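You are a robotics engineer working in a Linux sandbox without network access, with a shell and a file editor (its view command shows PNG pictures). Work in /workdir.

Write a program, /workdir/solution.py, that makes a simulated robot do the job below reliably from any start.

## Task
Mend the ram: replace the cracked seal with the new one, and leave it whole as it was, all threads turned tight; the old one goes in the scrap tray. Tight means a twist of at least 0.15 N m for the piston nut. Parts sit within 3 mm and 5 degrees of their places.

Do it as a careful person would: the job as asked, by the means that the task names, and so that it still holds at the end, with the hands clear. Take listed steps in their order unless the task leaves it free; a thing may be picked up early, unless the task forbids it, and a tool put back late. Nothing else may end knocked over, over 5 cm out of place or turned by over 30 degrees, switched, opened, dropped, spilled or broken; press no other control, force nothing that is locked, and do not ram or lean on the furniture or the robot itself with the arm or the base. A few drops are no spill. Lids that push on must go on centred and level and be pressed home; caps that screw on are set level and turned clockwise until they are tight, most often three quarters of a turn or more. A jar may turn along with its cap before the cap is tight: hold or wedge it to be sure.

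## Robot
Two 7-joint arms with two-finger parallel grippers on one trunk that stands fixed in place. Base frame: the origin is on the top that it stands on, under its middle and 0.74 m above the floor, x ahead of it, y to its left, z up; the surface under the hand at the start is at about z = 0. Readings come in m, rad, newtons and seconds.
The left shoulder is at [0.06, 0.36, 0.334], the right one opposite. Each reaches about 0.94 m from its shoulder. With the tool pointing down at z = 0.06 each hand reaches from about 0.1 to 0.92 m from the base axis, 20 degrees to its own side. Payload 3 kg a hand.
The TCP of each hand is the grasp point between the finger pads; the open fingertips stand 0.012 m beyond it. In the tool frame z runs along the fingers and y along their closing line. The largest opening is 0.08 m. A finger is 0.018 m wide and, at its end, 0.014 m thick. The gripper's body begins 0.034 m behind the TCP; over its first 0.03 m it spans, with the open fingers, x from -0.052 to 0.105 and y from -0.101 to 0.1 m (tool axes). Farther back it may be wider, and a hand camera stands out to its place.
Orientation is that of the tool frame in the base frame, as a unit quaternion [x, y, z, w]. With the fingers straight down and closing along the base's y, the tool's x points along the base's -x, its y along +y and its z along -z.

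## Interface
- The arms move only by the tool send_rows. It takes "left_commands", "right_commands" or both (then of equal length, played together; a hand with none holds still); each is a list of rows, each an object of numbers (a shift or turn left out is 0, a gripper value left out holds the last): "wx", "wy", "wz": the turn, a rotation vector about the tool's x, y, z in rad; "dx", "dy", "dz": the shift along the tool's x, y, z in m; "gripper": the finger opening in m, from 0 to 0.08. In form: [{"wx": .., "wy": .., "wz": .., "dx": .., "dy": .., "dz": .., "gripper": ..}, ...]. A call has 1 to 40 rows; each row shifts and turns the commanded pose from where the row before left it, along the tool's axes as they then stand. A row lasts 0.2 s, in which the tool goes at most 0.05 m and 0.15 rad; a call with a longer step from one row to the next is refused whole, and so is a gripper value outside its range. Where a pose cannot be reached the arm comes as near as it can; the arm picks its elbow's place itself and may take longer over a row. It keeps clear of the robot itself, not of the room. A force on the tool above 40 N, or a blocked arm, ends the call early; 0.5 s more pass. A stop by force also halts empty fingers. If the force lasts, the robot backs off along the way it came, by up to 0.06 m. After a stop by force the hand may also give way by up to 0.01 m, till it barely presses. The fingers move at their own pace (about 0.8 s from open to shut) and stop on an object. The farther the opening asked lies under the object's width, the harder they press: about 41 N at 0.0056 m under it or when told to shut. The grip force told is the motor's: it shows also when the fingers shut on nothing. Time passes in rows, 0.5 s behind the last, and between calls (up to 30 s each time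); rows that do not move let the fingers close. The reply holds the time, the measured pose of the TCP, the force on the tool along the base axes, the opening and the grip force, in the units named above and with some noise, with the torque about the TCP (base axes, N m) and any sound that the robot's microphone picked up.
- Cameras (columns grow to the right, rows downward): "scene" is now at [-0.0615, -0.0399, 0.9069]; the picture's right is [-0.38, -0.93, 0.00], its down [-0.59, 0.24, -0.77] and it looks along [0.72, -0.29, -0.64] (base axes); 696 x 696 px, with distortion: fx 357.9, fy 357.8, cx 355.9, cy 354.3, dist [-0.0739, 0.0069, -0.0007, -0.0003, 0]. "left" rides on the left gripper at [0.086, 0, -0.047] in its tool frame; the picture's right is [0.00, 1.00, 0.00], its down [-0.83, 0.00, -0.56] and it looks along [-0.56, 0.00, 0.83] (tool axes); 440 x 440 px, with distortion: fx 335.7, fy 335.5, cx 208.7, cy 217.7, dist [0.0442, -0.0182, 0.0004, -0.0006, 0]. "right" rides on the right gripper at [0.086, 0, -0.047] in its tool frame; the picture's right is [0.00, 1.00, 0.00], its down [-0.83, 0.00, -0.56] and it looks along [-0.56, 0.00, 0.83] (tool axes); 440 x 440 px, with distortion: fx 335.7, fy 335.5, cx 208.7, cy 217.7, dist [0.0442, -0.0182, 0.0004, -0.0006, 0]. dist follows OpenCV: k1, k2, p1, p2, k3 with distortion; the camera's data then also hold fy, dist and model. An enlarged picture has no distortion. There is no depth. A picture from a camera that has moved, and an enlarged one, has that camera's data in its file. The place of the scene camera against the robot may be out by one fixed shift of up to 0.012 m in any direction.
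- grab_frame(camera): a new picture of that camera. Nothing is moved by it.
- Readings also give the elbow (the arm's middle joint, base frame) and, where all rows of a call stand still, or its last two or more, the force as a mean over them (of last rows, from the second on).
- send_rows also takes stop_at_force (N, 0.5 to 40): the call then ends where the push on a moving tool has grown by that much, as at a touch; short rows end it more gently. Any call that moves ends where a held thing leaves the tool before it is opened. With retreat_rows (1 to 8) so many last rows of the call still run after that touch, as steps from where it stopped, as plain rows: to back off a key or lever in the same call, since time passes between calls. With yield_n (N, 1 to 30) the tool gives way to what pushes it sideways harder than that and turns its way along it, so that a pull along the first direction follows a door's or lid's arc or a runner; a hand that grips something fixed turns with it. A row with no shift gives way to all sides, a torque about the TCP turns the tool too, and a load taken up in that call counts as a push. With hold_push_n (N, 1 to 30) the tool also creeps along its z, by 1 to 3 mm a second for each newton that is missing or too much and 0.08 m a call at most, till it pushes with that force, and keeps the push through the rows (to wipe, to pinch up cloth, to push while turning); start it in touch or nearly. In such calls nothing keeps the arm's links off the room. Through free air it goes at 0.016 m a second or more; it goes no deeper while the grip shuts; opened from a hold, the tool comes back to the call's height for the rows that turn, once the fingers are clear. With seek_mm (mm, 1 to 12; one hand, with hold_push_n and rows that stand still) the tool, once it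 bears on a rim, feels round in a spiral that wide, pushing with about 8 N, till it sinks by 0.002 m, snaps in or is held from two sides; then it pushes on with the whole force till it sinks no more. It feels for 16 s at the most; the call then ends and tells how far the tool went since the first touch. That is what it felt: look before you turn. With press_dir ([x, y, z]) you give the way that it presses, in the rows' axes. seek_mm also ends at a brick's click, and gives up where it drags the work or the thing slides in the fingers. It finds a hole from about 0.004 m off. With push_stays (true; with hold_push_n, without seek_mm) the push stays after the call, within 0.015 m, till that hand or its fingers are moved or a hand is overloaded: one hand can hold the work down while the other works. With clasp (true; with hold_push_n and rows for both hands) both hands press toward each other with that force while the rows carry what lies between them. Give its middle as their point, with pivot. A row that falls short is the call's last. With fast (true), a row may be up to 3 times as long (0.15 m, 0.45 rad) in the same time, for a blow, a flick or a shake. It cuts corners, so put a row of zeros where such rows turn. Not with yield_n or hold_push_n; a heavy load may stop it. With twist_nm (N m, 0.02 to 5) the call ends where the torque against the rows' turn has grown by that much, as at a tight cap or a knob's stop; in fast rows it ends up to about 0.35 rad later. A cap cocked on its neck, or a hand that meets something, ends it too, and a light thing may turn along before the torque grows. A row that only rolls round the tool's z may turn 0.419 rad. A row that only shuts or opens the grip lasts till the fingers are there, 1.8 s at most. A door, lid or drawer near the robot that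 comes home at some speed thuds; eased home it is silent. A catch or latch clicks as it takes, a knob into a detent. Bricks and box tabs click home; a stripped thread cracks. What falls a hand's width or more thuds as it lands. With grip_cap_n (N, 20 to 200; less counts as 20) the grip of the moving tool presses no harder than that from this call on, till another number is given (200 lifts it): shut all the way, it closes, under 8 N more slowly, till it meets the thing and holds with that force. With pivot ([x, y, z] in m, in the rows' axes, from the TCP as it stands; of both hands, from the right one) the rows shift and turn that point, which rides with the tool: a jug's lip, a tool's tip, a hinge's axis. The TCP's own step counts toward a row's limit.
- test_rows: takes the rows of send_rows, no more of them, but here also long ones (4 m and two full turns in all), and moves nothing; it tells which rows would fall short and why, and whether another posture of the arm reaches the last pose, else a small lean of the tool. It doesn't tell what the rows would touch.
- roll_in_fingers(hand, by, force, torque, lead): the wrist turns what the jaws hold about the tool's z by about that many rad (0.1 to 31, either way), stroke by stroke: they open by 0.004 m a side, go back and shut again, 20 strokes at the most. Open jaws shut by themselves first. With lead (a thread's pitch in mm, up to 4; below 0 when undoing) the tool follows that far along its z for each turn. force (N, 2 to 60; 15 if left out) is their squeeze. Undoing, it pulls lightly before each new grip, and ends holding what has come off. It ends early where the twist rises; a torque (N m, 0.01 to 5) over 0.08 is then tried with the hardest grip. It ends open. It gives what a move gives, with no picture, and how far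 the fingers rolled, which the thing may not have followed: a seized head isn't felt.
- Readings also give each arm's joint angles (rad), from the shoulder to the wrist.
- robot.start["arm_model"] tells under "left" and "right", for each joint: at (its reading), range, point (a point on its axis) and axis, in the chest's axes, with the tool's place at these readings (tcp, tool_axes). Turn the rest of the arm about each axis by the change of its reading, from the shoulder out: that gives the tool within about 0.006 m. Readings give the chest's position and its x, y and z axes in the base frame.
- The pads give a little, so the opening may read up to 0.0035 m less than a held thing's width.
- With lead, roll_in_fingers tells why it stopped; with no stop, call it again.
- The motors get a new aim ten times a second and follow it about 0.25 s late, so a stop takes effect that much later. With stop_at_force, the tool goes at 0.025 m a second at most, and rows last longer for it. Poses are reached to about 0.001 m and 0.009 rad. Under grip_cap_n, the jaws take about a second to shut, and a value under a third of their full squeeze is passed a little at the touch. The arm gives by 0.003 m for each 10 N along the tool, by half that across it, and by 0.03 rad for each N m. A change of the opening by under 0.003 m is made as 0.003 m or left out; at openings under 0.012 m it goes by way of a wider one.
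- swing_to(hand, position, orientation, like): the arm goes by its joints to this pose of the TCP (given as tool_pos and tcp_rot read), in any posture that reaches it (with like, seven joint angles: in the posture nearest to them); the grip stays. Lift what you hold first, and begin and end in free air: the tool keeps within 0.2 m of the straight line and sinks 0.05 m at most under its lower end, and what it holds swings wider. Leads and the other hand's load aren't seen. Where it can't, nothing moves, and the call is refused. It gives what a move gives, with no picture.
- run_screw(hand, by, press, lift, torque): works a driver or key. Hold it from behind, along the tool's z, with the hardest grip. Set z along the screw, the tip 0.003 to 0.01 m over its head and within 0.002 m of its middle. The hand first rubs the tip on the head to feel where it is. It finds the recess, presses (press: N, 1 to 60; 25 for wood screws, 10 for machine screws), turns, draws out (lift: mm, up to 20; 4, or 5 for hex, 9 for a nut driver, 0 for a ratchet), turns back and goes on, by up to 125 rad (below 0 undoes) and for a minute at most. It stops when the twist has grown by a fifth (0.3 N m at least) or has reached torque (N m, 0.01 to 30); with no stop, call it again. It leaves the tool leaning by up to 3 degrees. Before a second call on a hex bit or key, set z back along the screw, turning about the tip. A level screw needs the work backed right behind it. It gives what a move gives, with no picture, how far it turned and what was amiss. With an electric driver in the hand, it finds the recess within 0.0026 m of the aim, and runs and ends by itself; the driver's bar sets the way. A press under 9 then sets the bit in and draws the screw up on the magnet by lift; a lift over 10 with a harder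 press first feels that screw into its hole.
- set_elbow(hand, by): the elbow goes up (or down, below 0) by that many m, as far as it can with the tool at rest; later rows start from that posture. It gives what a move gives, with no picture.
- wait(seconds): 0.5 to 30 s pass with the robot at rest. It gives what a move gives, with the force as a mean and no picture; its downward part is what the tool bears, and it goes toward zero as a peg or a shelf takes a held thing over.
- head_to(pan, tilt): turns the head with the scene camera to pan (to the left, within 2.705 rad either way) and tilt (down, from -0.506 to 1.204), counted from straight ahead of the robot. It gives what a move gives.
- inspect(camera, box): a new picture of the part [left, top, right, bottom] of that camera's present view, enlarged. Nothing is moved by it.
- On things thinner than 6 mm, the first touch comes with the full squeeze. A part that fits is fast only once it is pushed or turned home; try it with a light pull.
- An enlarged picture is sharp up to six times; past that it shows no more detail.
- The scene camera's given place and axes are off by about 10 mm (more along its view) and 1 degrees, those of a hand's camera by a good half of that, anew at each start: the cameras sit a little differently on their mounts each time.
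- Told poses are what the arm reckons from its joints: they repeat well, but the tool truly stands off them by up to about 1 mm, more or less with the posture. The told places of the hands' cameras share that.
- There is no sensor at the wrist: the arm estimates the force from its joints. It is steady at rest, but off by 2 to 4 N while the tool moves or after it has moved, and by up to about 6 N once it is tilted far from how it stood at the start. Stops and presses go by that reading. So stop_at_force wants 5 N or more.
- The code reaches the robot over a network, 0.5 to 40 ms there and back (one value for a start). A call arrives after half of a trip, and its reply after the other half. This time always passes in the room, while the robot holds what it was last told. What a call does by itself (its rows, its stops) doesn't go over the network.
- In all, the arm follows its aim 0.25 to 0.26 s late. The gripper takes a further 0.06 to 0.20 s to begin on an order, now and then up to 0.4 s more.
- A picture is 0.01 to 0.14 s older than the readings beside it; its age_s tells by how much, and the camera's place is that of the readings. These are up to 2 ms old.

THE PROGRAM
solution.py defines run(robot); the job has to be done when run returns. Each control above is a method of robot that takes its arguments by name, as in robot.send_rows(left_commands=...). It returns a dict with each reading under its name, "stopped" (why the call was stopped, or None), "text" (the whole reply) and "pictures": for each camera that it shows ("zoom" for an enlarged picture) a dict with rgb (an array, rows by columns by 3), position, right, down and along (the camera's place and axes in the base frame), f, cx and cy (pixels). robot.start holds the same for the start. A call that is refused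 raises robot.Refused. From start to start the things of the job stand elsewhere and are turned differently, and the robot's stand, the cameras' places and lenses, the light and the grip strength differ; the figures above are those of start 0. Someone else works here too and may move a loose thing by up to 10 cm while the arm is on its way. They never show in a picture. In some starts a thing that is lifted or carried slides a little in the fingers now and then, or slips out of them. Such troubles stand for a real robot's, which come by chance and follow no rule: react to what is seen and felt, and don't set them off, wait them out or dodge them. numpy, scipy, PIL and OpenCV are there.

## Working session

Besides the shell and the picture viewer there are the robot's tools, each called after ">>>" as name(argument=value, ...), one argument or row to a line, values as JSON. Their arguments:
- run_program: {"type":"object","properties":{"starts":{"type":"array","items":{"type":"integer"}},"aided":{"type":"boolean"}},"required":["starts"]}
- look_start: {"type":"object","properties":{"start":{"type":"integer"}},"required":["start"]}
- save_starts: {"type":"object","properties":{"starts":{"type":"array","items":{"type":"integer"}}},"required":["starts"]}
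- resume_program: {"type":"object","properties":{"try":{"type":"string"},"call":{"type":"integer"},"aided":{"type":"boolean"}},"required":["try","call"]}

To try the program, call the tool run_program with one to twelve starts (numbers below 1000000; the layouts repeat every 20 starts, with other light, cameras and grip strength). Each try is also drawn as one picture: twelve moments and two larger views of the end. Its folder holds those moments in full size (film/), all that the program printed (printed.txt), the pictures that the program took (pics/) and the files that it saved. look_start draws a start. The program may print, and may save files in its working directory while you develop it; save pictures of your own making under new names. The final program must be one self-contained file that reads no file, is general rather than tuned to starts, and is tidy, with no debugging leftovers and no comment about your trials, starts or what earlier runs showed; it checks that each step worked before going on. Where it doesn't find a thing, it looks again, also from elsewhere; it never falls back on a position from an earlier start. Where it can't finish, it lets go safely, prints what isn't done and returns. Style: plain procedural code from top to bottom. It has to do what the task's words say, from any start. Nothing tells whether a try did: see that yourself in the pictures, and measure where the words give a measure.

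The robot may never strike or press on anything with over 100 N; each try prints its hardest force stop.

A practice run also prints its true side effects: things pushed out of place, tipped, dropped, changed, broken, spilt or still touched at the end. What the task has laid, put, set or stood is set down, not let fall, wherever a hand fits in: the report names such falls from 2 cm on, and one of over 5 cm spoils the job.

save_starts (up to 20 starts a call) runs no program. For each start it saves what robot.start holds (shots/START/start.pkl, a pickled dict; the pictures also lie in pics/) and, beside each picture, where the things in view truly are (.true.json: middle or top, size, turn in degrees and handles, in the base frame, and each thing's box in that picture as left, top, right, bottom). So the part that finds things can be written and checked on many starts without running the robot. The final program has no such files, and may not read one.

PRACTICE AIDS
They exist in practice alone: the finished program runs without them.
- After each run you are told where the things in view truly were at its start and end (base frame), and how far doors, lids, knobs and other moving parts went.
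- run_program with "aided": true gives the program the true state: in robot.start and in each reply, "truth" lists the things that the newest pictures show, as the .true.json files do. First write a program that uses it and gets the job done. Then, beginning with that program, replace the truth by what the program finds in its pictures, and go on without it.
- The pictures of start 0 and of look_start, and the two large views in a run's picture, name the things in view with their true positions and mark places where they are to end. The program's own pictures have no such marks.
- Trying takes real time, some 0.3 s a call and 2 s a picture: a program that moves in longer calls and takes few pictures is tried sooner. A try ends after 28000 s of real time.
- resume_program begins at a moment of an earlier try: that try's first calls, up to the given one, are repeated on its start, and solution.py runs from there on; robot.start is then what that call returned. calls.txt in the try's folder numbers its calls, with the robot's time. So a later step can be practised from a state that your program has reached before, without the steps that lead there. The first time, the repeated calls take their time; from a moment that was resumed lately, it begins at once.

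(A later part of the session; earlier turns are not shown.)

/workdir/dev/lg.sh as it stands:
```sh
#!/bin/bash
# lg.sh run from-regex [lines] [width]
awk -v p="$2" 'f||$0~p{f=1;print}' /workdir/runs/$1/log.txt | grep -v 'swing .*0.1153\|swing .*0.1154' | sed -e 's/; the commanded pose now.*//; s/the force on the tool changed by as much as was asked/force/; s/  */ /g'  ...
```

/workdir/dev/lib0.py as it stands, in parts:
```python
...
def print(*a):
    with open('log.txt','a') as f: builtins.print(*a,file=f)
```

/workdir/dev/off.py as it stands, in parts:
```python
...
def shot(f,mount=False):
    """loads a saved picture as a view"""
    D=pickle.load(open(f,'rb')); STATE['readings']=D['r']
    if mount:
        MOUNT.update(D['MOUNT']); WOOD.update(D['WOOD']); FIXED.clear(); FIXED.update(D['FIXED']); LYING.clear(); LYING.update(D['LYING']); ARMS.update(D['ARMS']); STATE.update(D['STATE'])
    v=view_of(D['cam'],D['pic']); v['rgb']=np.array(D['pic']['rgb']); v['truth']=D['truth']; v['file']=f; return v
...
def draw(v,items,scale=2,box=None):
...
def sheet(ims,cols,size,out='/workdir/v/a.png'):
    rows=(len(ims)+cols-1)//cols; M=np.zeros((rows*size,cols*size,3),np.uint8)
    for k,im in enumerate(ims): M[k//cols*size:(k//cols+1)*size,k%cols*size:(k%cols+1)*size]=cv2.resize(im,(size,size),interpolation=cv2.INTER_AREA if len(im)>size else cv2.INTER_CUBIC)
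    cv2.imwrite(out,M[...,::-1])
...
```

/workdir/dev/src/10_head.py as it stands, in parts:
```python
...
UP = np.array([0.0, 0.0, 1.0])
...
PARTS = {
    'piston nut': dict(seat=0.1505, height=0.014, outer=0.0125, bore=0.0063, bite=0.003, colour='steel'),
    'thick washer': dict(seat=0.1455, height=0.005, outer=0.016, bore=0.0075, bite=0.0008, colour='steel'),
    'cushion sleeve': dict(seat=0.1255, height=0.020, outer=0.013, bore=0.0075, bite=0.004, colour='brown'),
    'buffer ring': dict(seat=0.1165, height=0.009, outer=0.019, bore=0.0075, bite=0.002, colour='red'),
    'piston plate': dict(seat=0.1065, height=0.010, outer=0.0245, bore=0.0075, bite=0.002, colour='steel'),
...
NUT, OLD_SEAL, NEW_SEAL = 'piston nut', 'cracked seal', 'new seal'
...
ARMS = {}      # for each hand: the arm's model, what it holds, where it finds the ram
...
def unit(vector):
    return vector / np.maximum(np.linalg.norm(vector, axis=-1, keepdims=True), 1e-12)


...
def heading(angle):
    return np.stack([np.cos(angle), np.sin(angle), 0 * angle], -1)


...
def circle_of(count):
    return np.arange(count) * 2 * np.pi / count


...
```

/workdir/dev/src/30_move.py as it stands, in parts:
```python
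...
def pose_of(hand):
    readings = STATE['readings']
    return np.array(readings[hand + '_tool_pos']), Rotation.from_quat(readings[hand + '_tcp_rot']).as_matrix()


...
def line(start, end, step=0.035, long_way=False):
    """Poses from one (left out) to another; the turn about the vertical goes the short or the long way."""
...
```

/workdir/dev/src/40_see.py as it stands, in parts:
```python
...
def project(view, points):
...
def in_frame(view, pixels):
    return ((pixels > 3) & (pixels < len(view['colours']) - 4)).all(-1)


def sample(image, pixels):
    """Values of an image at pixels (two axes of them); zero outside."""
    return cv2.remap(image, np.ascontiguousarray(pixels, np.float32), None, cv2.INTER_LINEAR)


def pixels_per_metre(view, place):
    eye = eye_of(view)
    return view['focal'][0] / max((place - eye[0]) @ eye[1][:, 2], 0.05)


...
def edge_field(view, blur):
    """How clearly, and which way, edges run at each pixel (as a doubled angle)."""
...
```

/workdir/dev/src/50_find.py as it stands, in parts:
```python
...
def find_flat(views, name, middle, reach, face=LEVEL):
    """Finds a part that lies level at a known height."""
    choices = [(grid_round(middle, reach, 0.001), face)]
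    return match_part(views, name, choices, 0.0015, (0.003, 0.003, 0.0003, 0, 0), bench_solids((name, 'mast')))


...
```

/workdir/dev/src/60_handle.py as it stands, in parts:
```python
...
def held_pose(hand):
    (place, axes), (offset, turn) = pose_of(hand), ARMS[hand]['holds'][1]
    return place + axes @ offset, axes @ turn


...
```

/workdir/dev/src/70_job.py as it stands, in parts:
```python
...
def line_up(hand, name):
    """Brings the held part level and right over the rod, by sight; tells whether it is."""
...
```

View /workdir/v/a.png

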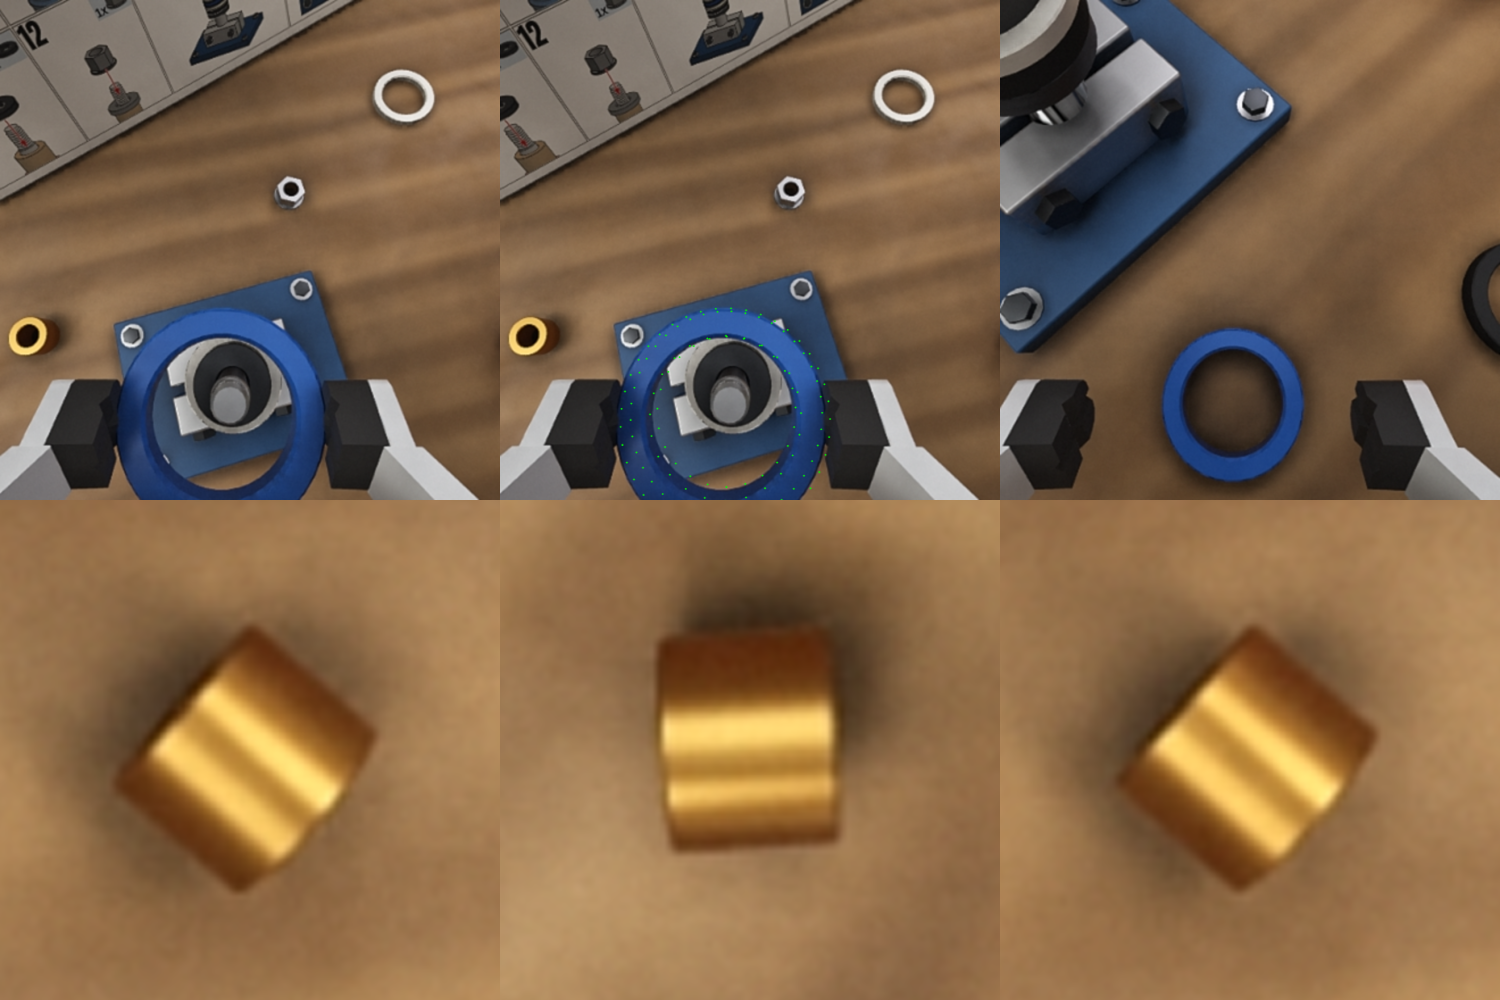

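```bash
cd /workdir && cat > /tmp/t.py <<'E'
exec(open('/workdir/dev/off.py').read())
ims=[]; c=np.array([0.423,-0.122,0.011])
for f in sorted(glob.glob('runs/023_start12/s*.pkl'))[68:]:
    v=shot(f,True)
    if v['camera']!='scene' and in_frame(v,project(v,c)) and pixels_per_metre(v,c)>1200 and len(ims)<4: ims.append(draw(v,[],8,(c,0.022))); print(f)
for s in (1,4,6,7,12,14):
    for f in sorted(glob.glob(f'runs/023_start{s}/s*line_up.pkl'))[:1]:
        v=shot(f,True); T={t['name']:t for t in v['truth']}; c=np.array(T['new seal']['centre'])
        if len(ims)<8: ims.append(draw(v,[],4,(c,0.03)))
sheet(ims,4,400)
E
python /tmp/t.py; grep -h 'find_held' runs/023_start*/log.txt | sed 's/  */ /g' | awk '{$1="";print}' | sed 's/([^)]*) ->/->/; s/.*find_held//' | sort -k2,3 | cut -c1-110
```

```text
runs/023_start12/s069_views_of.pkl
runs/023_start12/s070_views_of.pkl
runs/023_start12/s071_views_of.pkl
runs/023_start12/s083_views_of.pkl
 #52 backing ring -> (0.9308 ([ 0.2772 -0.2174 0.1857] tilt0)) TRUE [0.276, -0.218, 0.185] y-44.0 t0
 #54 backing ring -> (0.7657 ([ 0.5517 -0.0616 0.1846] tilt7)) TRUE [0.551, -0.061, 0.183] y57.0 t0
 #55 backing ring -> (0.8072 ([ 0.5492 -0.0604 0.1796] tilt0)) TRUE [0.549, -0.06, 0.179] y57.0 t7
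 #56 backing ring -> (0.8467 ([ 0.1902 -0.1516 0.1834] tilt0)) TRUE [0.191, -0.151, 0.184] y-90.0 t0
 #59 backing ring -> (0.7599 ([ 0.2882 -0.1992 0.1845] tilt0)) TRUE [0.288, -0.2, 0.185] y-133.0 t0
 #59 backing ring -> (0.8667 ([ 0.1889 -0.15 0.1833] tilt0)) TRUE [0.189, -0.15, 0.184] y-90.0 t0
 #60 backing ring -> (0.8142 ([ 0.2896 -0.1988 0.1809] tilt1)) TRUE [0.289, -0.2, 0.181] y-133.0 t0
 #62 backing ring -> (0.8706 ([ 0.2774 -0.1484 0.184 ] tilt0)) TRUE [0.277, -0.148, 0.185] y-149.0 t0
 #67 backing ring -> (0.8203 ([ 0.5503 -0.0585 0.1875] tilt0)) TRUE [0.549, -0.058, 0.184] y-79.0 t0
 #68 backing ring -> (0.8462 ([ 0.5507 -0.0608 0.1797] tilt0)) TRUE [0.549, -0.06, 0.176] y-79.0 t0
 #71 backing ring -> (0.8125 ([ 0.5518 -0.0584 0.1851] tilt0)) TRUE [0.551, -0.058, 0.182] y-124.0 t0
 #72 backing ring -> (0.8594 ([ 0.5515 -0.0599 0.1774] tilt0)) TRUE [0.551, -0.06, 0.177] y-124.0 t0
 #58 buffer ring -> (0.9632 ([ 0.2783 -0.2173 0.1876] tilt0)) TRUE [0.277, -0.218, 0.186] y-75.0 t0
 #59 buffer ring -> (0.9706 ([ 0.277 -0.2182 0.1827] tilt0)) TRUE [0.276, -0.219, 0.181] y-75.0 t0
 #61 buffer ring -> (0.9187 ([ 0.5506 -0.0612 0.1869] tilt0)) TRUE [0.55, -0.061, 0.186] y15.0 t0
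 #65 buffer ring -> (0.9467 ([ 0.1906 -0.1518 0.1849] tilt0)) TRUE [0.191, -0.151, 0.185] y-89.0 t0
 #66 buffer ring -> (0.9342 ([ 0.1883 -0.1511 0.1814] tilt0)) TRUE [0.189, -0.15, 0.181] y-89.0 t0
 #67 buffer ring -> (0.9146 ([ 0.2888 -0.1975 0.1865] tilt0)) TRUE [0.289, -0.199, 0.186] y-75.0 t0
 #68 buffer ring -> (0.9512 ([ 0.2895 -0.1988 0.1812] tilt0)) TRUE [0.289, -0.2, 0.18] y-75.0 t0
 #69 buffer ring -> (0.9639 ([ 0.2788 -0.1484 0.1865] tilt0)) TRUE [0.277, -0.149, 0.187] y-60.0 t0
 #78 buffer ring -> (0.9859 ([ 0.5523 -0.0586 0.1842] tilt0)) TRUE [0.551, -0.059, 0.184] y75.0 t0
 #61 cushion sleeve -> (0.9648 ([ 0.2773 -0.2181 0.1908] tilt0)) TRUE [0.276, -0.219, 0.191] y-45.0 t0
 #63 cushion sleeve -> (0.9062 ([ 0.5518 -0.061 0.1918] tilt0)) TRUE [0.551, -0.06, 0.192] y135.0 t0
 #68 cushion sleeve -> (0.9620 ([ 0.1882 -0.151 0.192 ] tilt0)) TRUE [0.189, -0.15, 0.191] y-76.0 t0
 #70 cushion sleeve -> (0.9096 ([ 0.2904 -0.1975 0.1905] tilt0)) TRUE [0.29, -0.199, 0.192] y-119.0 t0
 #71 cushion sleeve -> (0.9634 ([ 0.2758 -0.1475 0.1888] tilt0)) TRUE [0.274, -0.147, 0.191] y-29.0 t0
 #72 cushion sleeve -> (0.9630 ([ 0.2773 -0.1484 0.1865] tilt0)) TRUE [0.276, -0.148, 0.188] y-29.0 t0
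 #73 cushion sleeve -> (0.9568 ([ 0.1897 -0.1513 0.1896] tilt0)) TRUE [0.19, -0.151, 0.19] y-64.0 t0
 #80 cushion sleeve -> (0.9792 ([ 0.5509 -0.061 0.1903] tilt0)) TRUE [0.55, -0.061, 0.191] y15.0 t0
 #54 guide ring -> (0.9068 ([ 0.2762 -0.2195 0.1841] tilt0)) TRUE [0.275, -0.22, 0.183] y-33.0 t0
 #57 guide ring -> (0.8714 ([ 0.5513 -0.0599 0.186 ] tilt0)) TRUE [0.551, -0.059, 0.186] y44.0 t0
 #61 guide ring -> (0.8676 ([ 0.1896 -0.1513 0.1863] tilt0)) TRUE [0.19, -0.151, 0.186] y-105.0 t0
 #62 guide ring -> (0.9267 ([ 0.2881 -0.1988 0.1848] tilt0)) TRUE [0.288, -0.2, 0.185] y-64.0 t0
 #64 guide ring -> (0.9295 ([ 0.2781 -0.1503 0.1847] tilt0)) TRUE [0.277, -0.15, 0.184] y-108.0 t0
 #65 guide ring -> (0.9038 ([ 0.2776 -0.1489 0.1808] tilt0)) TRUE [0.276, -0.149, 0.181] y-108.0 t0
 #74 guide ring -> (0.8983 ([ 0.5512 -0.0588 0.1858] tilt0)) TRUE [0.551, -0.059, 0.185] y30.0 t0
 #47 new seal -> (0.6614 ([ 0.549 -0.0593 0.1934] tilt0)) TRUE [0.549, -0.059, 0.187] y-46.0 t0
 #49 new seal -> (0.8376 ([ 0.2746 -0.219 0.1884] tilt0)) TRUE [0.274, -0.219, 0.187] y-103.0 t0
 #50 new seal -> (0.8525 ([ 0.2766 -0.2186 0.1818] tilt0)) TRUE [0.276, -0.219, 0.18] y-103.0 t0
 #52 new seal -> (0.8000 ([ 0.5508 -0.0621 0.1864] tilt0)) TRUE [0.551, -0.061, 0.186] y-161.0 t0
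 #54 new seal -> (0.7016 ([ 0.1885 -0.1512 0.1858] tilt0)) TRUE [0.189, -0.15, 0.185] y-126.0 t1
 #57 new seal -> (0.7491 ([ 0.2882 -0.199 0.1866] tilt0)) TRUE [0.289, -0.2, 0.186] y12.0 t0
 #60 new seal -> (0.7378 ([ 0.2769 -0.149 0.1857] tilt0)) TRUE [0.276, -0.149, 0.186] y-5.0 t0
 #65 new seal -> (0.6332 ([ 0.5512 -0.0611 0.1875] tilt0)) TRUE [0.551, -0.061, 0.185] y56.0 t180
 #68 piston nut -> (1.0000 ([ 0.2768 -0.2174 0.1891] tilt0)) TRUE [0.276, -0.217, 0.188] y-45.0 t0
 #75 piston nut -> (0.9783 ([ 0.289 -0.1944 0.1891] tilt0)) TRUE [0.29, -0.197, 0.187] y-90.0 t1
 #76 piston nut -> (0.9767 ([ 0.2912 -0.2011 0.1821] tilt0)) TRUE [0.29, -0.201, 0.182] y-90.0 t1
 #76 piston nut -> (1.0000 ([ 0.2772 -0.1483 0.1879] tilt0)) TRUE [0.275, -0.148, 0.188] y-105.0 t0
 #77 piston nut -> (0.9634 ([ 0.1894 -0.1515 0.1878] tilt0)) TRUE [0.189, -0.15, 0.188] y-150.0 t0
 #77 piston nut -> (0.9884 ([ 0.2893 -0.1981 0.1839] tilt0)) TRUE [0.288, -0.198, 0.184] y-90.0 t0
 #84 piston nut -> (0.9512 ([ 0.5521 -0.0591 0.1883] tilt0)) TRUE [0.551, -0.061, 0.188] y0.0 t0
 #56 piston plate -> (0.9127 ([ 0.2766 -0.2177 0.1866] tilt0)) TRUE [0.276, -0.218, 0.186] y-105.0 t0
 #59 piston plate -> (0.8750 ([ 0.551 -0.0615 0.1852] tilt0)) TRUE [0.55, -0.061, 0.186] y30.0 t0
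 #63 piston plate -> (0.8359 ([ 0.1893 -0.1517 0.185 ] tilt0)) TRUE [0.19, -0.151, 0.186] y-76.0 t0
 #64 piston plate -> (0.8592 ([ 0.2857 -0.198 0.1868] tilt0)) TRUE [0.285, -0.199, 0.187] y-120.0 t0
 #65 piston plate -> (0.9085 ([ 0.2895 -0.1989 0.1816] tilt0)) TRUE [0.289, -0.2, 0.182] y-120.0 t0
 #67 piston plate -> (0.8958 ([ 0.2764 -0.1481 0.1847] tilt0)) TRUE [0.275, -0.148, 0.186] y-75.0 t0
 #76 piston plate -> (0.8939 ([ 0.552 -0.0585 0.184 ] tilt0)) TRUE [0.551, -0.059, 0.185] y90.0 t0
 #63 thick washer -> (0.9359 ([ 0.2779 -0.2179 0.1874] tilt0)) TRUE [0.277, -0.218, 0.185] y0.0 t0
 #65 thick washer -> (0.9255 ([ 0.5519 -0.0612 0.1841] tilt0)) TRUE [0.551, -0.06, 0.184] y30.0 t0
 #66 thick washer -> (0.9415 ([ 0.5496 -0.0615 0.1789] tilt0)) TRUE [0.549, -0.06, 0.18] y30.0 t0
 #66 thick washer -> (0.9747 ([ 0.2766 -0.219 0.1852] tilt0)) TRUE [0.276, -0.219, 0.184] y0.0 t0
 #72 thick washer -> (0.9293 ([ 0.2903 -0.1969 0.1839] tilt0)) TRUE [0.29, -0.198, 0.184] y-60.0 t0
 #73 thick washer -> (0.9032 ([ 0.2913 -0.1996 0.1781] tilt0)) TRUE [0.29, -0.201, 0.18] y-60.0 t0
 #74 thick washer -> (0.9043 ([ 0.2765 -0.1484 0.1829] tilt0)) TRUE [0.275, -0.148, 0.183] y150.0 t0
 #75 thick washer -> (0.8846 ([ 0.1887 -0.1509 0.1846] tilt0)) TRUE [0.189, -0.15, 0.184] y-45.0 t0
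 #82 thick washer -> (0.9444 ([ 0.5522 -0.0591 0.1827] tilt0)) TRUE [0.551, -0.059, 0.183] y-174.0 t180
```

View /workdir/v/a.png

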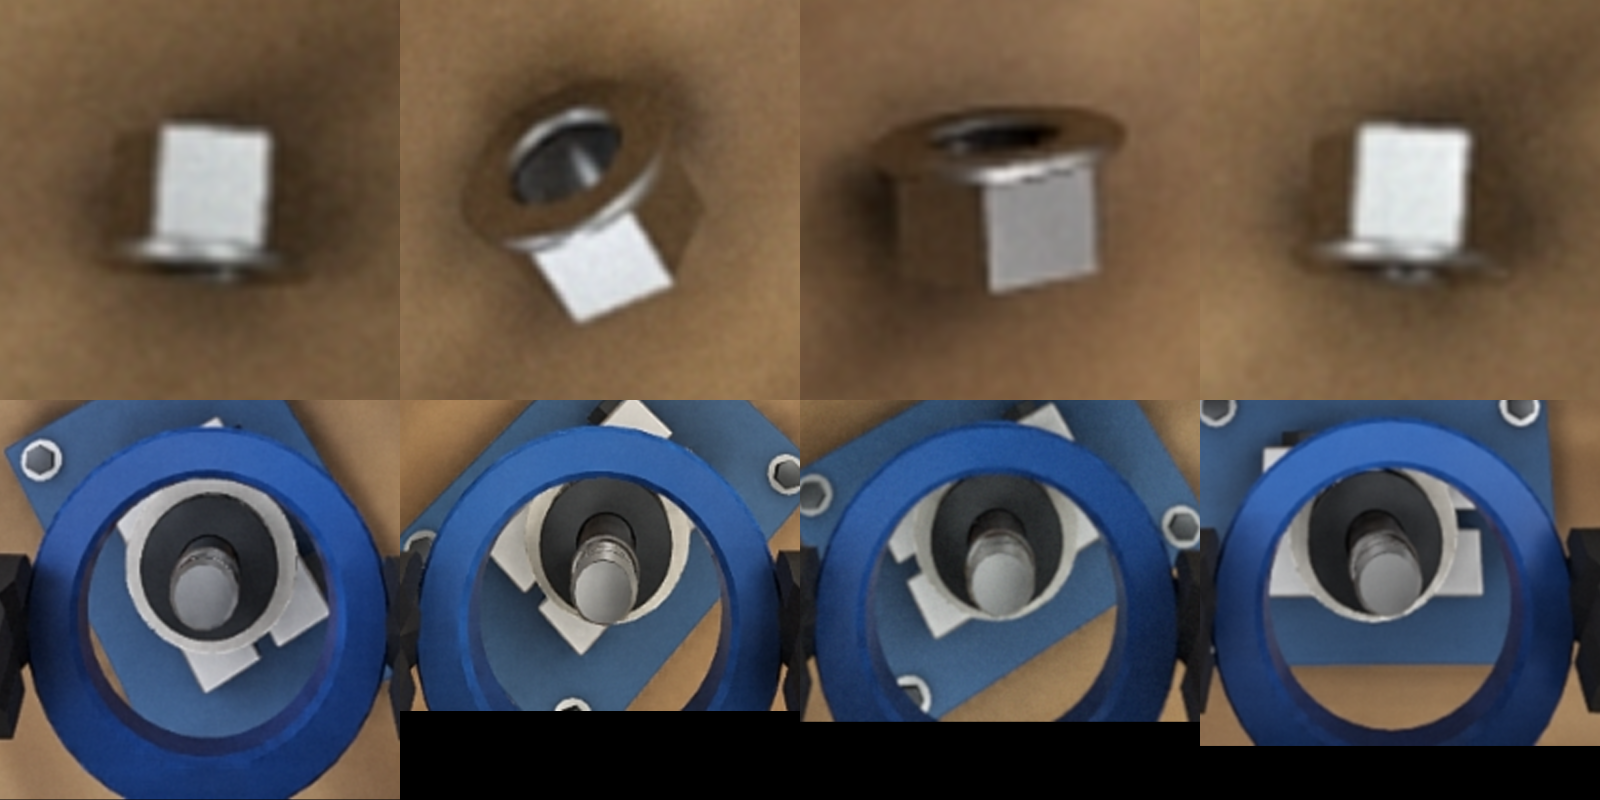

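```bash
cd /workdir && cat > /tmp/t.py <<'E'
exec(open('/workdir/dev/off.py').read())
import re
for s in (0,1,4,6,7,12,14):
    out=[]; seen=set()
    for f in sorted(glob.glob(f'runs/023_start{s}/s*line_up.pkl')):
        v=shot(f,True); h=v['camera']; n=ARMS[h]['holds'][0]
        if n in seen: continue
        seen.add(n)
        T=max([t for t in v['truth'] if t['name']==n],key=lambda t:t['centre'][2]); e=held_pose(h); d=(np.array(T['centre'])-e[0])
        out.append(f"{n.split()[0][:4]}{np.round(d@pose_of(h)[1]*1000).astype(int).tolist()}t{T['tilt']}".replace(' ',''))
    print(s,*out)
E
python /tmp/t.py; grep -c 'left the tool' runs/023_start*/log.txt; grep -h 'left the tool' -A3 runs/023_start{6,12}/log.txt | grep -v TRAVEL | cut -c1-150; grep 'new seal' runs/023_start6/log.txt | head -12 | sed 's/(<.*>//' | cut -c1-170
```

```text
0 new[1,0,0]t0
1 new[1,0,1]t0 back[1,0,0]t0 guid[2,1,2]t0 pist[1,0,1]t0 buff[1,0,0]t0 cush[0,0,-1]t0 thic[0,0,0]t0 pist[1,0,0]t1
4 new[1,0,1]t0 back[1,0,1]t0 guid[2,0,2]t0 pist[0,0,0]t0 buff[1,0,1]t0 cush[0,0,1]t0 thic[0,0,1]t0 pist[1,0,0]t0
6 new[1,0,1]t180 back[2,0,2]t0 guid[0,0,0]t0 pist[0,0,0]t0 buff[0,1,0]t0 cush[1,-1,0]t0 thic[0,0,-1]t180 pist[0,0,0]t0
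7 new[-1,0,-1]t1 back[-1,0,-1]t0 guid[0,0,-1]t0 pist[0,0,-1]t0 buff[0,0,-1]t0 cush[-1,0,-1]t0 thic[0,0,-1]t0 pist[0,0,0]t0
12 new[0,0,1]t0 back[-1,0,0]t0 guid[0,0,-1]t0 pist[0,0,0]t0 buff[0,0,0]t0 cush[0,0,-1]t0 thic[1,0,0]t0
14 new[0,0,1]t0 back[0,0,0]t0 guid[-1,0,0]t0 pist[1,0,1]t0 buff[1,-1,1]t0 cush[1,0,0]t0 thic[1,0,1]t0 pist[2,0,0]t0
runs/023_start0/log.txt:1
runs/023_start1/log.txt:0
runs/023_start11/log.txt:1
runs/023_start12/log.txt:2
runs/023_start14/log.txt:0
runs/023_start4/log.txt:0
runs/023_start6/log.txt:4
runs/023_start7/log.txt:0
[ 146.6]    #86 send_rows: heard: thud | stopped in row 17 (left hand): the held thing left the tool; the commanded pose is now the measured one
[ 146.6]   first_reached (<left c1.7 az30 l0 [ 0.5407 -0.2096  0.0144]> <left c1.7 az30 l0 [ 0.5107 -0.2096  0.0144]> ..346) -> None   5s
[ 146.6]  park -> False  p[ 0.5404 -0.2092  0.1195] op0.0 F[-0.1, -0.5, -1.4] 7s
--
[ 388.2]    #142 send_rows: stopped in row 4 (right hand): the held thing left the tool; the commanded pose is now the measured one
[ 390.2]  recover thick washer [ 0.5494 -0.0574  0.1964] @144
[ 394.9]   first_reached (<right c0.1 az-60 l48 [ 0.5497 -0.0573  0.161 ]> <right c0.1 az-75 l48 [ 0.5504 -0.057   0.161 ]> ..24) -> <right c0.1 az-60
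[ 405.9]    bear_down right 0.0317 10 -> 0.0003  p[ 0.5508 -0.0575  0.1656] op0.022 F[0.5, -0.8, 1.3] 18s
--
[ 424.2]    #176 send_rows: heard: thud | stopped in row 11 (right hand): the held thing left the tool; the commanded pose is now the measured one
[ 424.2]   first_reached (<right c1.8 az-15 l48 [ 0.3869 -0.0592  0.0161]> <right c1.8 az-75 l48 [ 0.3591 -0.0869  0.0161]> ..233) -> None   3s
[ 424.2]  park -> False  p[ 0.3868 -0.059   0.1974] op0.0 F[0.2, 1.0, 1.1] 4s
--
[ 731.7]    #385 send_rows: heard: thud | stopped in row 11 (right hand): the held thing left the tool; the commanded pose is now the measured one
[ 731.7]   first_reached (<right c0.2 az135 l48 [ 0.5531 -0.0619  0.0986]> <right c0.2 az150 l48 [ 0.5535 -0.0613  0.0986]> ..24) -> None   4s
[ 731.7]  put_on -> False TRUE [0.533, -0.285, 0.015] y23.0 t165  4s
--
[ 339.7]    #91 send_rows: heard: thud | stopped in row 6 (left hand): the held thing left the tool; the commanded pose is now the measured one
[ 339.7]   first_reached (<left c1.4 az90 l0 [0.63  0.06  0.015]> <left c1.5 az60 l0 [ 0.42  -0.12   0.015]> ..252) -> None   
[ 339.7]  park -> False  p[0.6044 0.0205 0.1963] op0.0 F[-1.0, 0.7, 0.2] 3s
--
[ 400.4]    #126 send_rows: heard: thud | stopped in row 30 (left hand): the held thing left the tool; the commanded pose is now the measured one
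[ 400.4]    first_reached (<left c2.2 az68 l50 [ 0.4159 -0.1301  0.0177]> <left c2.3 az98 l50 [ 0.4215 -0.1308  0.0177]> ..72) -> None   8s
[ 400.4]   park -> False  p[ 0.4162 -0.1305  0.0687] op0.0 F[-0.1, 1.7, 1.5] 8s
[  92.0]  search new seal [ 0.5513 -0.059  -0.    ] @58
[  99.0]    find_flat (#25) new seal [ 0.6189 -0.007   0.005 ] -> (0.5344 ([ 0.6128 -0.0077  0.005 ] tilt0)) TRUE [0.609, -0.008, 0.015] y-148.0 t25  
[  99.0]   find_lying (#25) new seal [ 0.5513 -0.059   0.    ] -> (0.9086 ([ 0.6111 -0.0072  0.0148] tilt25)) TRUE [0.609, -0.008, 0.015] y-148.0 t25  6s
[ 116.4]     find_flat (#26 #27) new seal [ 0.6118 -0.0122  0.005 ] -> (0.6873 ([ 0.6106 -0.0078  0.005 ] tilt0)) TRUE [0.609, -0.008, 0.015] y-148.0 t25  
[ 116.4]    find_lying (#26 #27) new seal [ 0.6111 -0.0072  0.0148] -> (0.9223 ([ 0.6105 -0.0073  0.0156] tilt25)) TRUE [0.609, -0.008, 0.015] y-148.0 t25  5s
[ 116.4]   look_closely new seal [ 0.6111 -0.0072  0.0148] -> True TRUE [0.609, -0.008, 0.015] y-148.0 t25  19s
[ 116.4] shift new seal (right 0.8378) @71
[ 116.4]  pick new seal  ..62) @71
[ 139.9]   close_on left new seal ([ 0.6097 -0.0074  0.0159] tilt25) -> True TRUE [0.61, -0.008, 0.015] y-151.0 t25 p[ 0.6117 -0.0035  0.0242] op0.0502 F[-0.9, 2.0, 4.6] 
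[ 146.6]  recover new seal [ 0.5404 -0.2092  0.1195] @86
[ 148.6]   search new seal [ 0.5404 -0.2092  0.1195] @88
[ 165.4]      find_flat (#30 #31) new seal [ 0.5359 -0.2125  0.005 ] -> (0.9149 ([ 0.5362 -0.2128  0.0051] tilt0)) TRUE [0.609, -0.009, 0.063] y-150.0 t25  
```

```bash
cd /workdir && cat > /tmp/t.py <<'E'
exec(open('/workdir/dev/off.py').read())
H={}
rs=np.arange(0.016,0.028,0.0001); 
for s in (0,1,4,6,7,12,14):
    for f in sorted(glob.glob(f'runs/023_start{s}/s*line_up.pkl')):
        v=shot(f,True); h=v['camera']; n=ARMS[h]['holds'][0]
        if n not in (NEW_SEAL,'backing ring','guide ring','piston plate'): continue
        T=max([t for t in v['truth'] if t['name']==n],key=lambda t:t['centre'][2]); e=held_pose(h)
        if 3<T['tilt']<177: continue
        # centre from the picture, height from the truth
        z=T['centre'][2]; q,p=find_flat([v],n,np.array(T['centre']),0.003); top=PARTS[n]['height']/2
        zs=np.arange(-0.007,0.0071,0.0001); field=edge_field(v,0.6); M=np.zeros((len(zs),len(rs)))
        ang=circle_of(60)
        for i,zz in enumerate(zs):
            pts=p[0]+rs[:,None,None]*heading(ang)+UP*zz; px=project(v,pts); x,y=np.moveaxis(unit(project(v,pts+1e-3*heading(ang+np.pi/2))-px),-1,0); fo=sample(field,px)
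            M[i]=(fo[...,0]*(x*x-y*y)+fo[...,1]*2*x*y).mean(1)
        H.setdefault(n,[]).append(M)
ims=[]
for n,Ms in H.items():
    M=np.mean(Ms,0)[::-1]; im=cv2.applyColorMap(np.uint8(np.clip(M/M.max(),0,1)*255),cv2.COLORMAP_JET)[...,::-1]; im=np.ascontiguousarray(cv2.resize(im,(480,480)))
    for r in range(16,28): cv2.putText(im,str(r),(int((r-16)*40),475),0,0.4,(255,255,255)); cv2.line(im,(int((r-16)*40),0),(int((r-16)*40),480),(255,255,255),1) if r%2==0 else 0
    for z in range(-6,7,2): y=int(240-z*480/14.1); cv2.putText(im,str(z),(0,y),0,0.4,(255,255,255)); cv2.line(im,(0,y),(480,y),(255,255,255),1)
    cv2.putText(im,n,(200,20),0,0.6,(255,255,255),2); ims.append(im); print(n,len(Ms),M.max())
sheet(ims,4,400)
E
python /tmp/t.py
```

```text
new seal 8 0.7500173924331771
backing ring 11 0.7585721135232468
guide ring 7 0.8551785758968075
piston plate 7 0.6500494625815839
```

View /workdir/v/a.png

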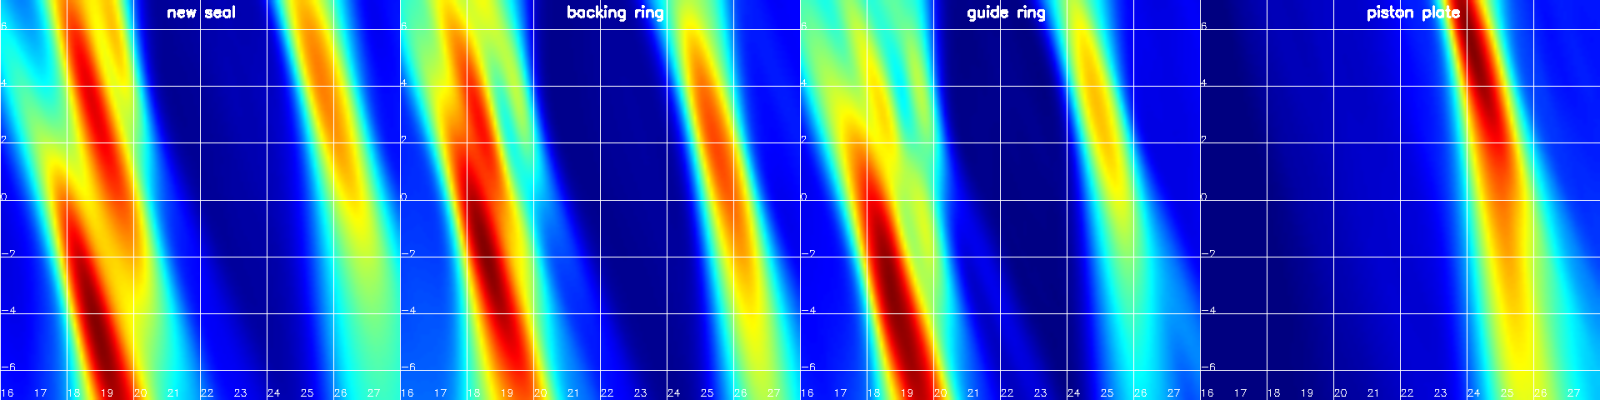

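```bash
cd /workdir && for s in 1 4 6 7 12 14; do echo -n "$s press:"; grep ' press_on' runs/023_start$s/log.txt | sed 's/.*-> \([-0-9.]*\).*/\1/' | awk '{printf " %.1f",$1*1000}'; echo -n "  | flat:"; grep ' find_flat (#[0-9]*) ' runs/023_start$s/log.txt | sed 's/.*-> (\([-0-9.]*\).*/\1/' | awk '{printf " %.0f",$1*100}' | cut -c1-80; echo -n "   bear:"; grep ' bear_down' runs/023_start$s/log.txt | sed 's/.*-> \([-0-9.]*\).*/\1/' | awk '{printf " %.1f",$1*1000}'; echo; grep -c 'stopped in\|REFUSED\|TRAVEL' runs/023_start$s/log.txt; tail -1 runs/023_start$s/log.txt; done; grep -h 'REFUSED\|TRAVEL\|stopped in' runs/023_start{1,4,7,14}/log.txt | cut -c1-170
```

```text
1 press: -0.2 -0.0 -0.0 -0.0 0.2 0.1 -0.1  | flat: 63 86 91 90 87 94 90 94 91 94 0 80 88 84 89 96 94 92 94 89 88
   bear: 0.8 1.3 0.1 -0.4 0.1 -0.2 0.4 -0.1 5.7 -0.2 -0.2 -0.2 0.5 -0.0 0.6 -0.0 0.3 -0.0 0.7 0.2 -1.1 0.1 -0.4 -0.1 0.2
5
[1186.0] END 1440s real 660 calls 80 pictures 47s cpu 287 MB
4 press: -0.5 0.1 -0.2 -0.2 0.2 0.0 0.2  | flat: 19 0 84 69 94 93 95 91 93 94 91 88 85 89 84 91 90 94 94 94 94 92 88 90
   bear: -0.8 -0.1 0.0 0.1 0.1 -0.0 0.2 0.1 0.0 0.1 1.2 -0.5 0.8 0.1 1.5 -0.2 0.5 -0.2 1.9 0.2 -0.2 0.0 2.4 2.4 2.2 2.3 1.4 0.2 1.1
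10
[1256.3] END 1583s real 669 calls 71 pictures 50s cpu 270 MB
6 press: 0.3 -8.2 0.2 0.6 0.5 0.6 0.5 0.6 0.5  | flat: 53 86 94 92 89 91 87 89 80 88 80 79 84 83 84 91 88 93 93 92 82
   bear: -0.2 0.3 -0.0 0.0 -0.1 0.0 -0.2 1.0 0.2 -8.2 0.4 0.2 3.1 3.0 2.5 2.4 0.3 0.6 1.1 0.5 -0.9 0.6 0.1 0.5 -0.8 0.6 0.0 0.5 0.4
17
[1373.9] END 1663s real 753 calls 87 pictures 61s cpu 275 MB
7 press: -0.4 0.1 -0.1 0.1 -0.0 4.8 4.7 0.2 0.1  | flat: 78 85 88 93 94 88 95 93 91 88 91 82 88 83 89 87 88 89 91 95 87 92 90 92 84
   bear: 0.2 -0.5 -0.1 -0.1 -0.0 -0.4 0.3 0.1 0.4 0.1 0.5 -0.4 13.8 8.8 8.6 -0.6 -0.8 0.1 0.8 -0.1 -0.4 0.1 0.1 -0.0 0.8 4.8 4.7 4.5 -0.7 0.2 0.4 0.1 0.2
17
[1364.3] END 1684s real 756 calls 80 pictures 61s cpu 274 MB
12 press: -0.1 0.1 -0.0 0.2 -0.1 -0.0 0.1  | flat: 95 91 93 94 92 91 87 84 85 92 78 86 90 96 93 93 94 63 63 46 59 68 67 62 60 65 6
   bear: 0.1 0.0 0.2 -0.3 -0.3 -0.0 -0.3 -0.7 0.5 -0.1 1.1 0.1 0.6 -0.0 -0.9 0.2 33.3 0.5 -0.1 0.6 -0.0 -0.6 0.1 -0.9
7
[1617.7] END 1786s real 817 calls 105 pictures 281s cpu 282 MB
14 press: -0.6 -0.2 -0.5 -0.2 -0.3 -0.4 -0.3  | flat: 87 36 87 85 92 92 96 93 87 97 91 93 85 89 88 90 96 90 96 96 97 82
   bear: 0.9 -0.3 -0.2 -0.1 -0.0 -0.1 0.0 -0.2 6.3 0.0 -0.4 -0.6 -1.1 -0.2 -0.0 -0.5 -1.0 -0.2 -0.2 -0.3 -0.7 -0.4 -0.2 -0.3 0.1
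3
[1166.5] END 1701s real 638 calls 79 pictures 50s cpu 275 MB
[ 606.7]    #301 send_rows: stopped in row 5 (left hand): the force on the tool changed by as much as was asked; the commanded pose now lies on the row's line, as far alo
[ 608.2]    #302 send_rows: stopped in row 5 (left hand): the force on the tool changed by as much as was asked; the commanded pose now lies on the row's line, as far alo
[ 609.6]    #303 send_rows: stopped in row 4 (left hand): the force on the tool changed by as much as was asked; the commanded pose now lies on the row's line, as far alo
[ 670.2]    #345 send_rows: stopped in row 10 (right hand): the force on the tool changed by as much as was asked; the commanded pose now lies on the row's line, as far a
[ 990.2]    #617 send_rows: stopped in row 10 (left hand): the force on the tool changed by as much as was asked; the commanded pose now lies on the row's line, as far al
[ 888.0]    #491 send_rows: stopped in row 32 (left hand): the force on the tool changed by as much as was asked; the commanded pose now lies on the row's line, as far al
[ 961.0]    #549 send_rows: stopped in row 18 (left hand): the force on the tool changed by as much as was asked; the commanded pose now lies on the row's line, as far al
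[ 962.3]    #550 send_rows: stopped in row 3 (left hand): the force on the tool changed by as much as was asked; the commanded pose now lies on the row's line, as far alo
[ 966.9]    #551 send_rows: stopped in row 3 (left hand): it sank and bears again, or is held from two sides; the commanded pose is now the measured one
[ 968.2]    #552 send_rows: stopped in row 3 (left hand): the force on the tool changed by as much as was asked; the commanded pose now lies on the row's line, as far alo
[ 974.0]    #553 send_rows: stopped in row 3 (left hand): it sank and bears again, or is held from two sides; the commanded pose is now the measured one
[ 980.5]    #556 send_rows: stopped in row 3 (left hand): it sank and bears again, or is held from two sides; the commanded pose is now the measured one
[ 996.2]    #568 send_rows: stopped in row 8 (left hand): the force on the tool changed by as much as was asked; the commanded pose now lies on the row's line, as far alo
[ 997.4]    #569 send_rows: stopped in row 3 (left hand): the force on the tool changed by as much as was asked; the commanded pose now lies on the row's line, as far alo
[1061.9]    #628 send_rows: stopped in row 9 (left hand): the force on the tool changed by as much as was asked; the commanded pose now lies on the row's line, as far alo
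[ 661.7]    #320 send_rows: stopped in row 6 (left hand): the force on the tool changed by as much as was asked; the commanded pose now lies on the row's line, as far alo
[ 773.9]    #410 send_rows: stopped in row 5 (left hand): the force on the tool changed by as much as was asked; the commanded pose now lies on the row's line, as far alo
[ 775.1]    #411 send_rows: stopped in row 3 (left hand): the force on the tool changed by as much as was asked; the commanded pose now lies on the row's line, as far alo
[ 782.3]    #412 send_rows: stopped in row 3 (left hand): it sank and bears again, or is held from two sides; the commanded pose is now the measured one
[ 783.6]    #413 send_rows: stopped in row 4 (left hand): the force on the tool changed by as much as was asked; the commanded pose now lies on the row's line, as far alo
[ 789.3]    #414 send_rows: stopped in row 3 (left hand): it sank and bears again, or is held from two sides; the commanded pose is now the measured one
[ 790.6]    #415 send_rows: stopped in row 4 (left hand): the force on the tool changed by as much as was asked; the commanded pose now lies on the row's line, as far alo
[ 795.6]    #416 send_rows: stopped in row 3 (left hand): it sank and bears again, or is held from two sides; the commanded pose is now the measured one
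[ 840.5]    #453 send_rows: stopped in row 7 (left hand): the force on the tool changed by as much as was asked; the commanded pose now lies on the row's line, as far alo
[ 964.2]    #552 send_rows: stopped in row 17 (left hand): the force on the tool changed by as much as was asked; the commanded pose now lies on the row's line, as far al
[1008.6]    #586 send_rows: stopped in row 28 (left hand): the force on the tool changed by as much as was asked; the commanded pose now lies on the row's line, as far al
[1017.5]    #594 send_rows: stopped in row 6 (left hand): the force on the tool changed by as much as was asked; the commanded pose now lies on the row's line, as far alo
[1031.3]    #605 send_rows: stopped in row 22 (left hand): the force on the tool changed by as much as was asked; the commanded pose now lies on the row's line, as far al
[1032.8]    #606 send_rows: stopped in row 5 (left hand): the force on the tool changed by as much as was asked; the commanded pose now lies on the row's line, as far alo
[1059.5]    #627 send_rows: stopped in row 8 (left hand): the force on the tool changed by as much as was asked; the commanded pose now lies on the row's line, as far alo
[1060.8]    #628 send_rows: stopped in row 4 (left hand): the force on the tool changed by as much as was asked; the commanded pose now lies on the row's line, as far alo
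[1161.3]    #716 send_rows: stopped in row 11 (left hand): the force on the tool changed by as much as was asked; the commanded pose now lies on the row's line, as far al
[ 625.8]    #320 send_rows: stopped in row 6 (left hand): the force on the tool changed by as much as was asked; the commanded pose now lies on the row's line, as far alo
[ 627.3]    #321 send_rows: stopped in row 5 (left hand): the force on the tool changed by as much as was asked; the commanded pose now lies on the row's line, as far alo
[ 629.0]    #322 send_rows: stopped in row 6 (left hand): the force on the tool changed by as much as was asked; the commanded pose now lies on the row's line, as far alo
```

```bash
cd /workdir && dev/lg.sh 023_start7 'put_on backing' 22 170 | sed 's/(<.*>//' | grep -v 'stopped in'; echo; dev/lg.sh 023_start7 'put_on cushion' 22 170 | sed 's/(<.*>//'| grep -v 'stopped in'; echo; dev/lg.sh 023_start4 'put_on thick' 16 170 | sed 's/(<.*>//'| grep -v 'stopped in'
```

```text
[ 756.8] put_on backing ring @396
[ 761.2] first_reached  <left c0.5 az179 l48 [ 0.1916 -0.1506 0.1082
[ 761.2] find_held #56 backing ring ([ 0.1895 -0.151 0.1837] tilt0) -> (0.8467 ([ 0.1902 -0.1516 0.1834] tilt0)) TRUE [0.191, -0.151, 0.184] y-90.0 t0 
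[ 765.2] line_up left backing ring -> True TRUE [0.189, -0.15, 0.18] y-90.0 t0 p[ 0.1905 -0.1505 0.1936] op0.0491 F[0.2, 1.6, -1.2] 5s
[ 775.1] bear_down left 0.0192 5 -> 0.0138 TRUE [0.188, -0.151, 0.109] y-90.0 t3 p[ 0.19 -0.1509 0.1223] op0.0491 F[-0.3, 2.0, -0.6] 6s
[ 783.6] bear_down left 0.0090 5 -> 0.0088 TRUE [0.188, -0.149, 0.104] y-89.0 t23 p[ 0.1902 -0.1493 0.1173] op0.0491 F[0.1, 1.7, -1.8] 4s
[ 790.6] bear_down left 0.0087 5 -> 0.0086 TRUE [0.189, -0.15, 0.104] y-89.0 t22 p[ 0.1903 -0.1503 0.1171] op0.0491 F[-0.6, 1.8, 0.0] 4s
[ 795.6] thread_on left backing ring 0.0950 -> False TRUE [0.188, -0.149, 0.104] y-88.0 t23 p[ 0.1895 -0.1487 0.1173] op0.0491 F[0.5, -0.1, -0.1] 75s
[ 798.1] put_on -> False TRUE [0.188, -0.149, 0.191] y-88.0 t23 88s
[ 798.1] park left @417
[ 802.6] first_reached  
[ 808.1] bear_down left 0.0137 5 -> -0.0006 TRUE [0.329, 0.18, 0.003] y-29.0 t0 p[0.3299 0.1812 0.016 ] op0.0491 F[1.7, 1.5, 1.7] 4s
[ 810.4] find_flat (#57) backing ring [0.3295 0.1793 0.003 ] -> (0.8700 ([0.3285 0.1791 0.003 ] tilt0)) TRUE [0.329, 0.18, 0.003] y-29.0 t0 
[ 810.4] set_down <left c3.6 az-120 l48 [0.3304 0.182 0.0165]> -> True 9s
[ 810.4] park -> True p[0.3299 0.1824 0.0669] op0.0592 F[1.2, 1.9, -0.8] 15s

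[ 994.9] put_on cushion sleeve @577
[ 998.3] first_reached  <left c0.5 az179 l48 [ 0.1914 -0.1507 0.1446
[ 998.3] find_held #68 cushion sleeve ([ 0.1874 -0.1504 0.1912] tilt0) -> (0.9620 ([ 0.1882 -0.151 0.192 ] tilt0)) TRUE [0.189, -0.15, 0.191] y-76.0 t0 
[1002.4] line_up left cushion sleeve -> True TRUE [0.19, -0.151, 0.186] y-76.0 t0 p[ 0.1909 -0.1505 0.195 ] op0.0247 F[0.6, 1.5, -1.6] 6s
[1008.6] bear_down left 0.0512 5 -> 0.0008 TRUE [0.19, -0.15, 0.136] y-76.0 t0 p[ 0.1916 -0.1503 0.1446] op0.0247 F[-0.5, 2.5, -1.2] 13s
[1008.6] thread_on left cushion sleeve 0.1355 -> True TRUE [0.19, -0.15, 0.136] y-76.0 t0 p[ 0.1916 -0.1503 0.1446] op0.0247 F[-0.5, 2.5, -1.2] 13s
[1017.5] bear_down left 0.0054 10 -> 0.0048 p[ 0.1929 -0.1516 0.165 ] op0.0157 F[0.0, 1.4, 1.3] 
[1019.0] press_on left cushion sleeve 10 -> 0.0048 TRUE [0.19, -0.15, 0.136] y-76.0 t0 p[ 0.1912 -0.1507 0.2147] op0.0157 F[0.0, 2.2, -0.8] 10s
[1019.0] put_on -> False TRUE [0.19, -0.15, 0.136] y-76.0 t0 39s
[1019.0] recover cushion sleeve [ 0.1912 -0.1507 0.2147] @595
[1024.3] first_reached  <left c0.1 az165 l48 [ 0.1918 -0.1514 0.144
[1032.8] bear_down left 0.0400 10 -> 0.0047 p[ 0.1926 -0.1531 0.1649] op0.016 F[0.3, 1.5, 0.0] 4s
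[1034.3] press_on left cushion sleeve 10 -> 0.0047 TRUE [0.19, -0.15, 0.136] y-76.0 t0 p[ 0.1908 -0.1512 0.2158] op0.0158 F[0.3, 1.4, -0.8] 7s
[1034.3] recover -> None TRUE [0.19, -0.15, 0.136] y-76.0 t0 12s
[1034.3] strip cushion sleeve @607
[1037.1] first_reached  <left c0.1 az165 l48 [ 0.1918 -0.1514 0.144
[1047.2] close_on left cushion sleeve ([ 0.1891 -0.1508 0.1402] tilt0) -> True TRUE [0.19, -0.15, 0.136] y-79.0 t0 p[ 0.1921 -0.1511 0.1486] op0.025 F[1.0, 4.8, -1.2] 8s
[1050.9] park left None @622

[ 948.6] put_on thick washer @540
[ 952.7] first_reached  <left c0.3 az-150 l48 [ 0.279 -0.2171 0.16
[ 952.7] find_held #63 thick washer ([ 0.2777 -0.2177 0.185 ] tilt0) -> (0.9359 ([ 0.2779 -0.2179 0.1874] tilt0)) TRUE [0.277, -0.218, 0.185] y0.0 t0 
[ 956.7] line_up left thick washer -> True TRUE [0.276, -0.219, 0.178] y0.0 t0 p[ 0.2791 -0.2173 0.191 ] op0.0306 F[-0.3, -0.9, -0.5] 5s
[ 962.3] bear_down left 0.0321 5 -> 0.0024 TRUE [0.276, -0.219, 0.148] y0.0 t0 p[ 0.2791 -0.217 0.1613] op0.0306 F[-0.7, 0.1, 0.8] 19s
[ 968.2] bear_down left 0.0024 5 -> 0.0024 TRUE [0.276, -0.219, 0.148] y-1.0 t0 p[ 0.2787 -0.2166 0.1613] op0.0306 F[-0.1, -0.8, 0.9] 7s
[ 976.0] bear_down left 0.0023 5 -> 0.0022 TRUE [0.276, -0.219, 0.148] y0.0 t0 p[ 0.2791 -0.2172 0.1612] op0.0306 F[-0.5, -0.1, -0.1] 12s
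[ 980.5] thread_on left thick washer 0.1480 -> False TRUE [0.276, -0.219, 0.148] y-1.0 t0 p[ 0.2787 -0.2165 0.1612] op0.0306 F[-0.2, -1.9, -0.2] 137s
[ 982.0] put_on -> False TRUE [0.276, -0.218, 0.188] y-1.0 t0 150s
[ 982.0] park left @557
```

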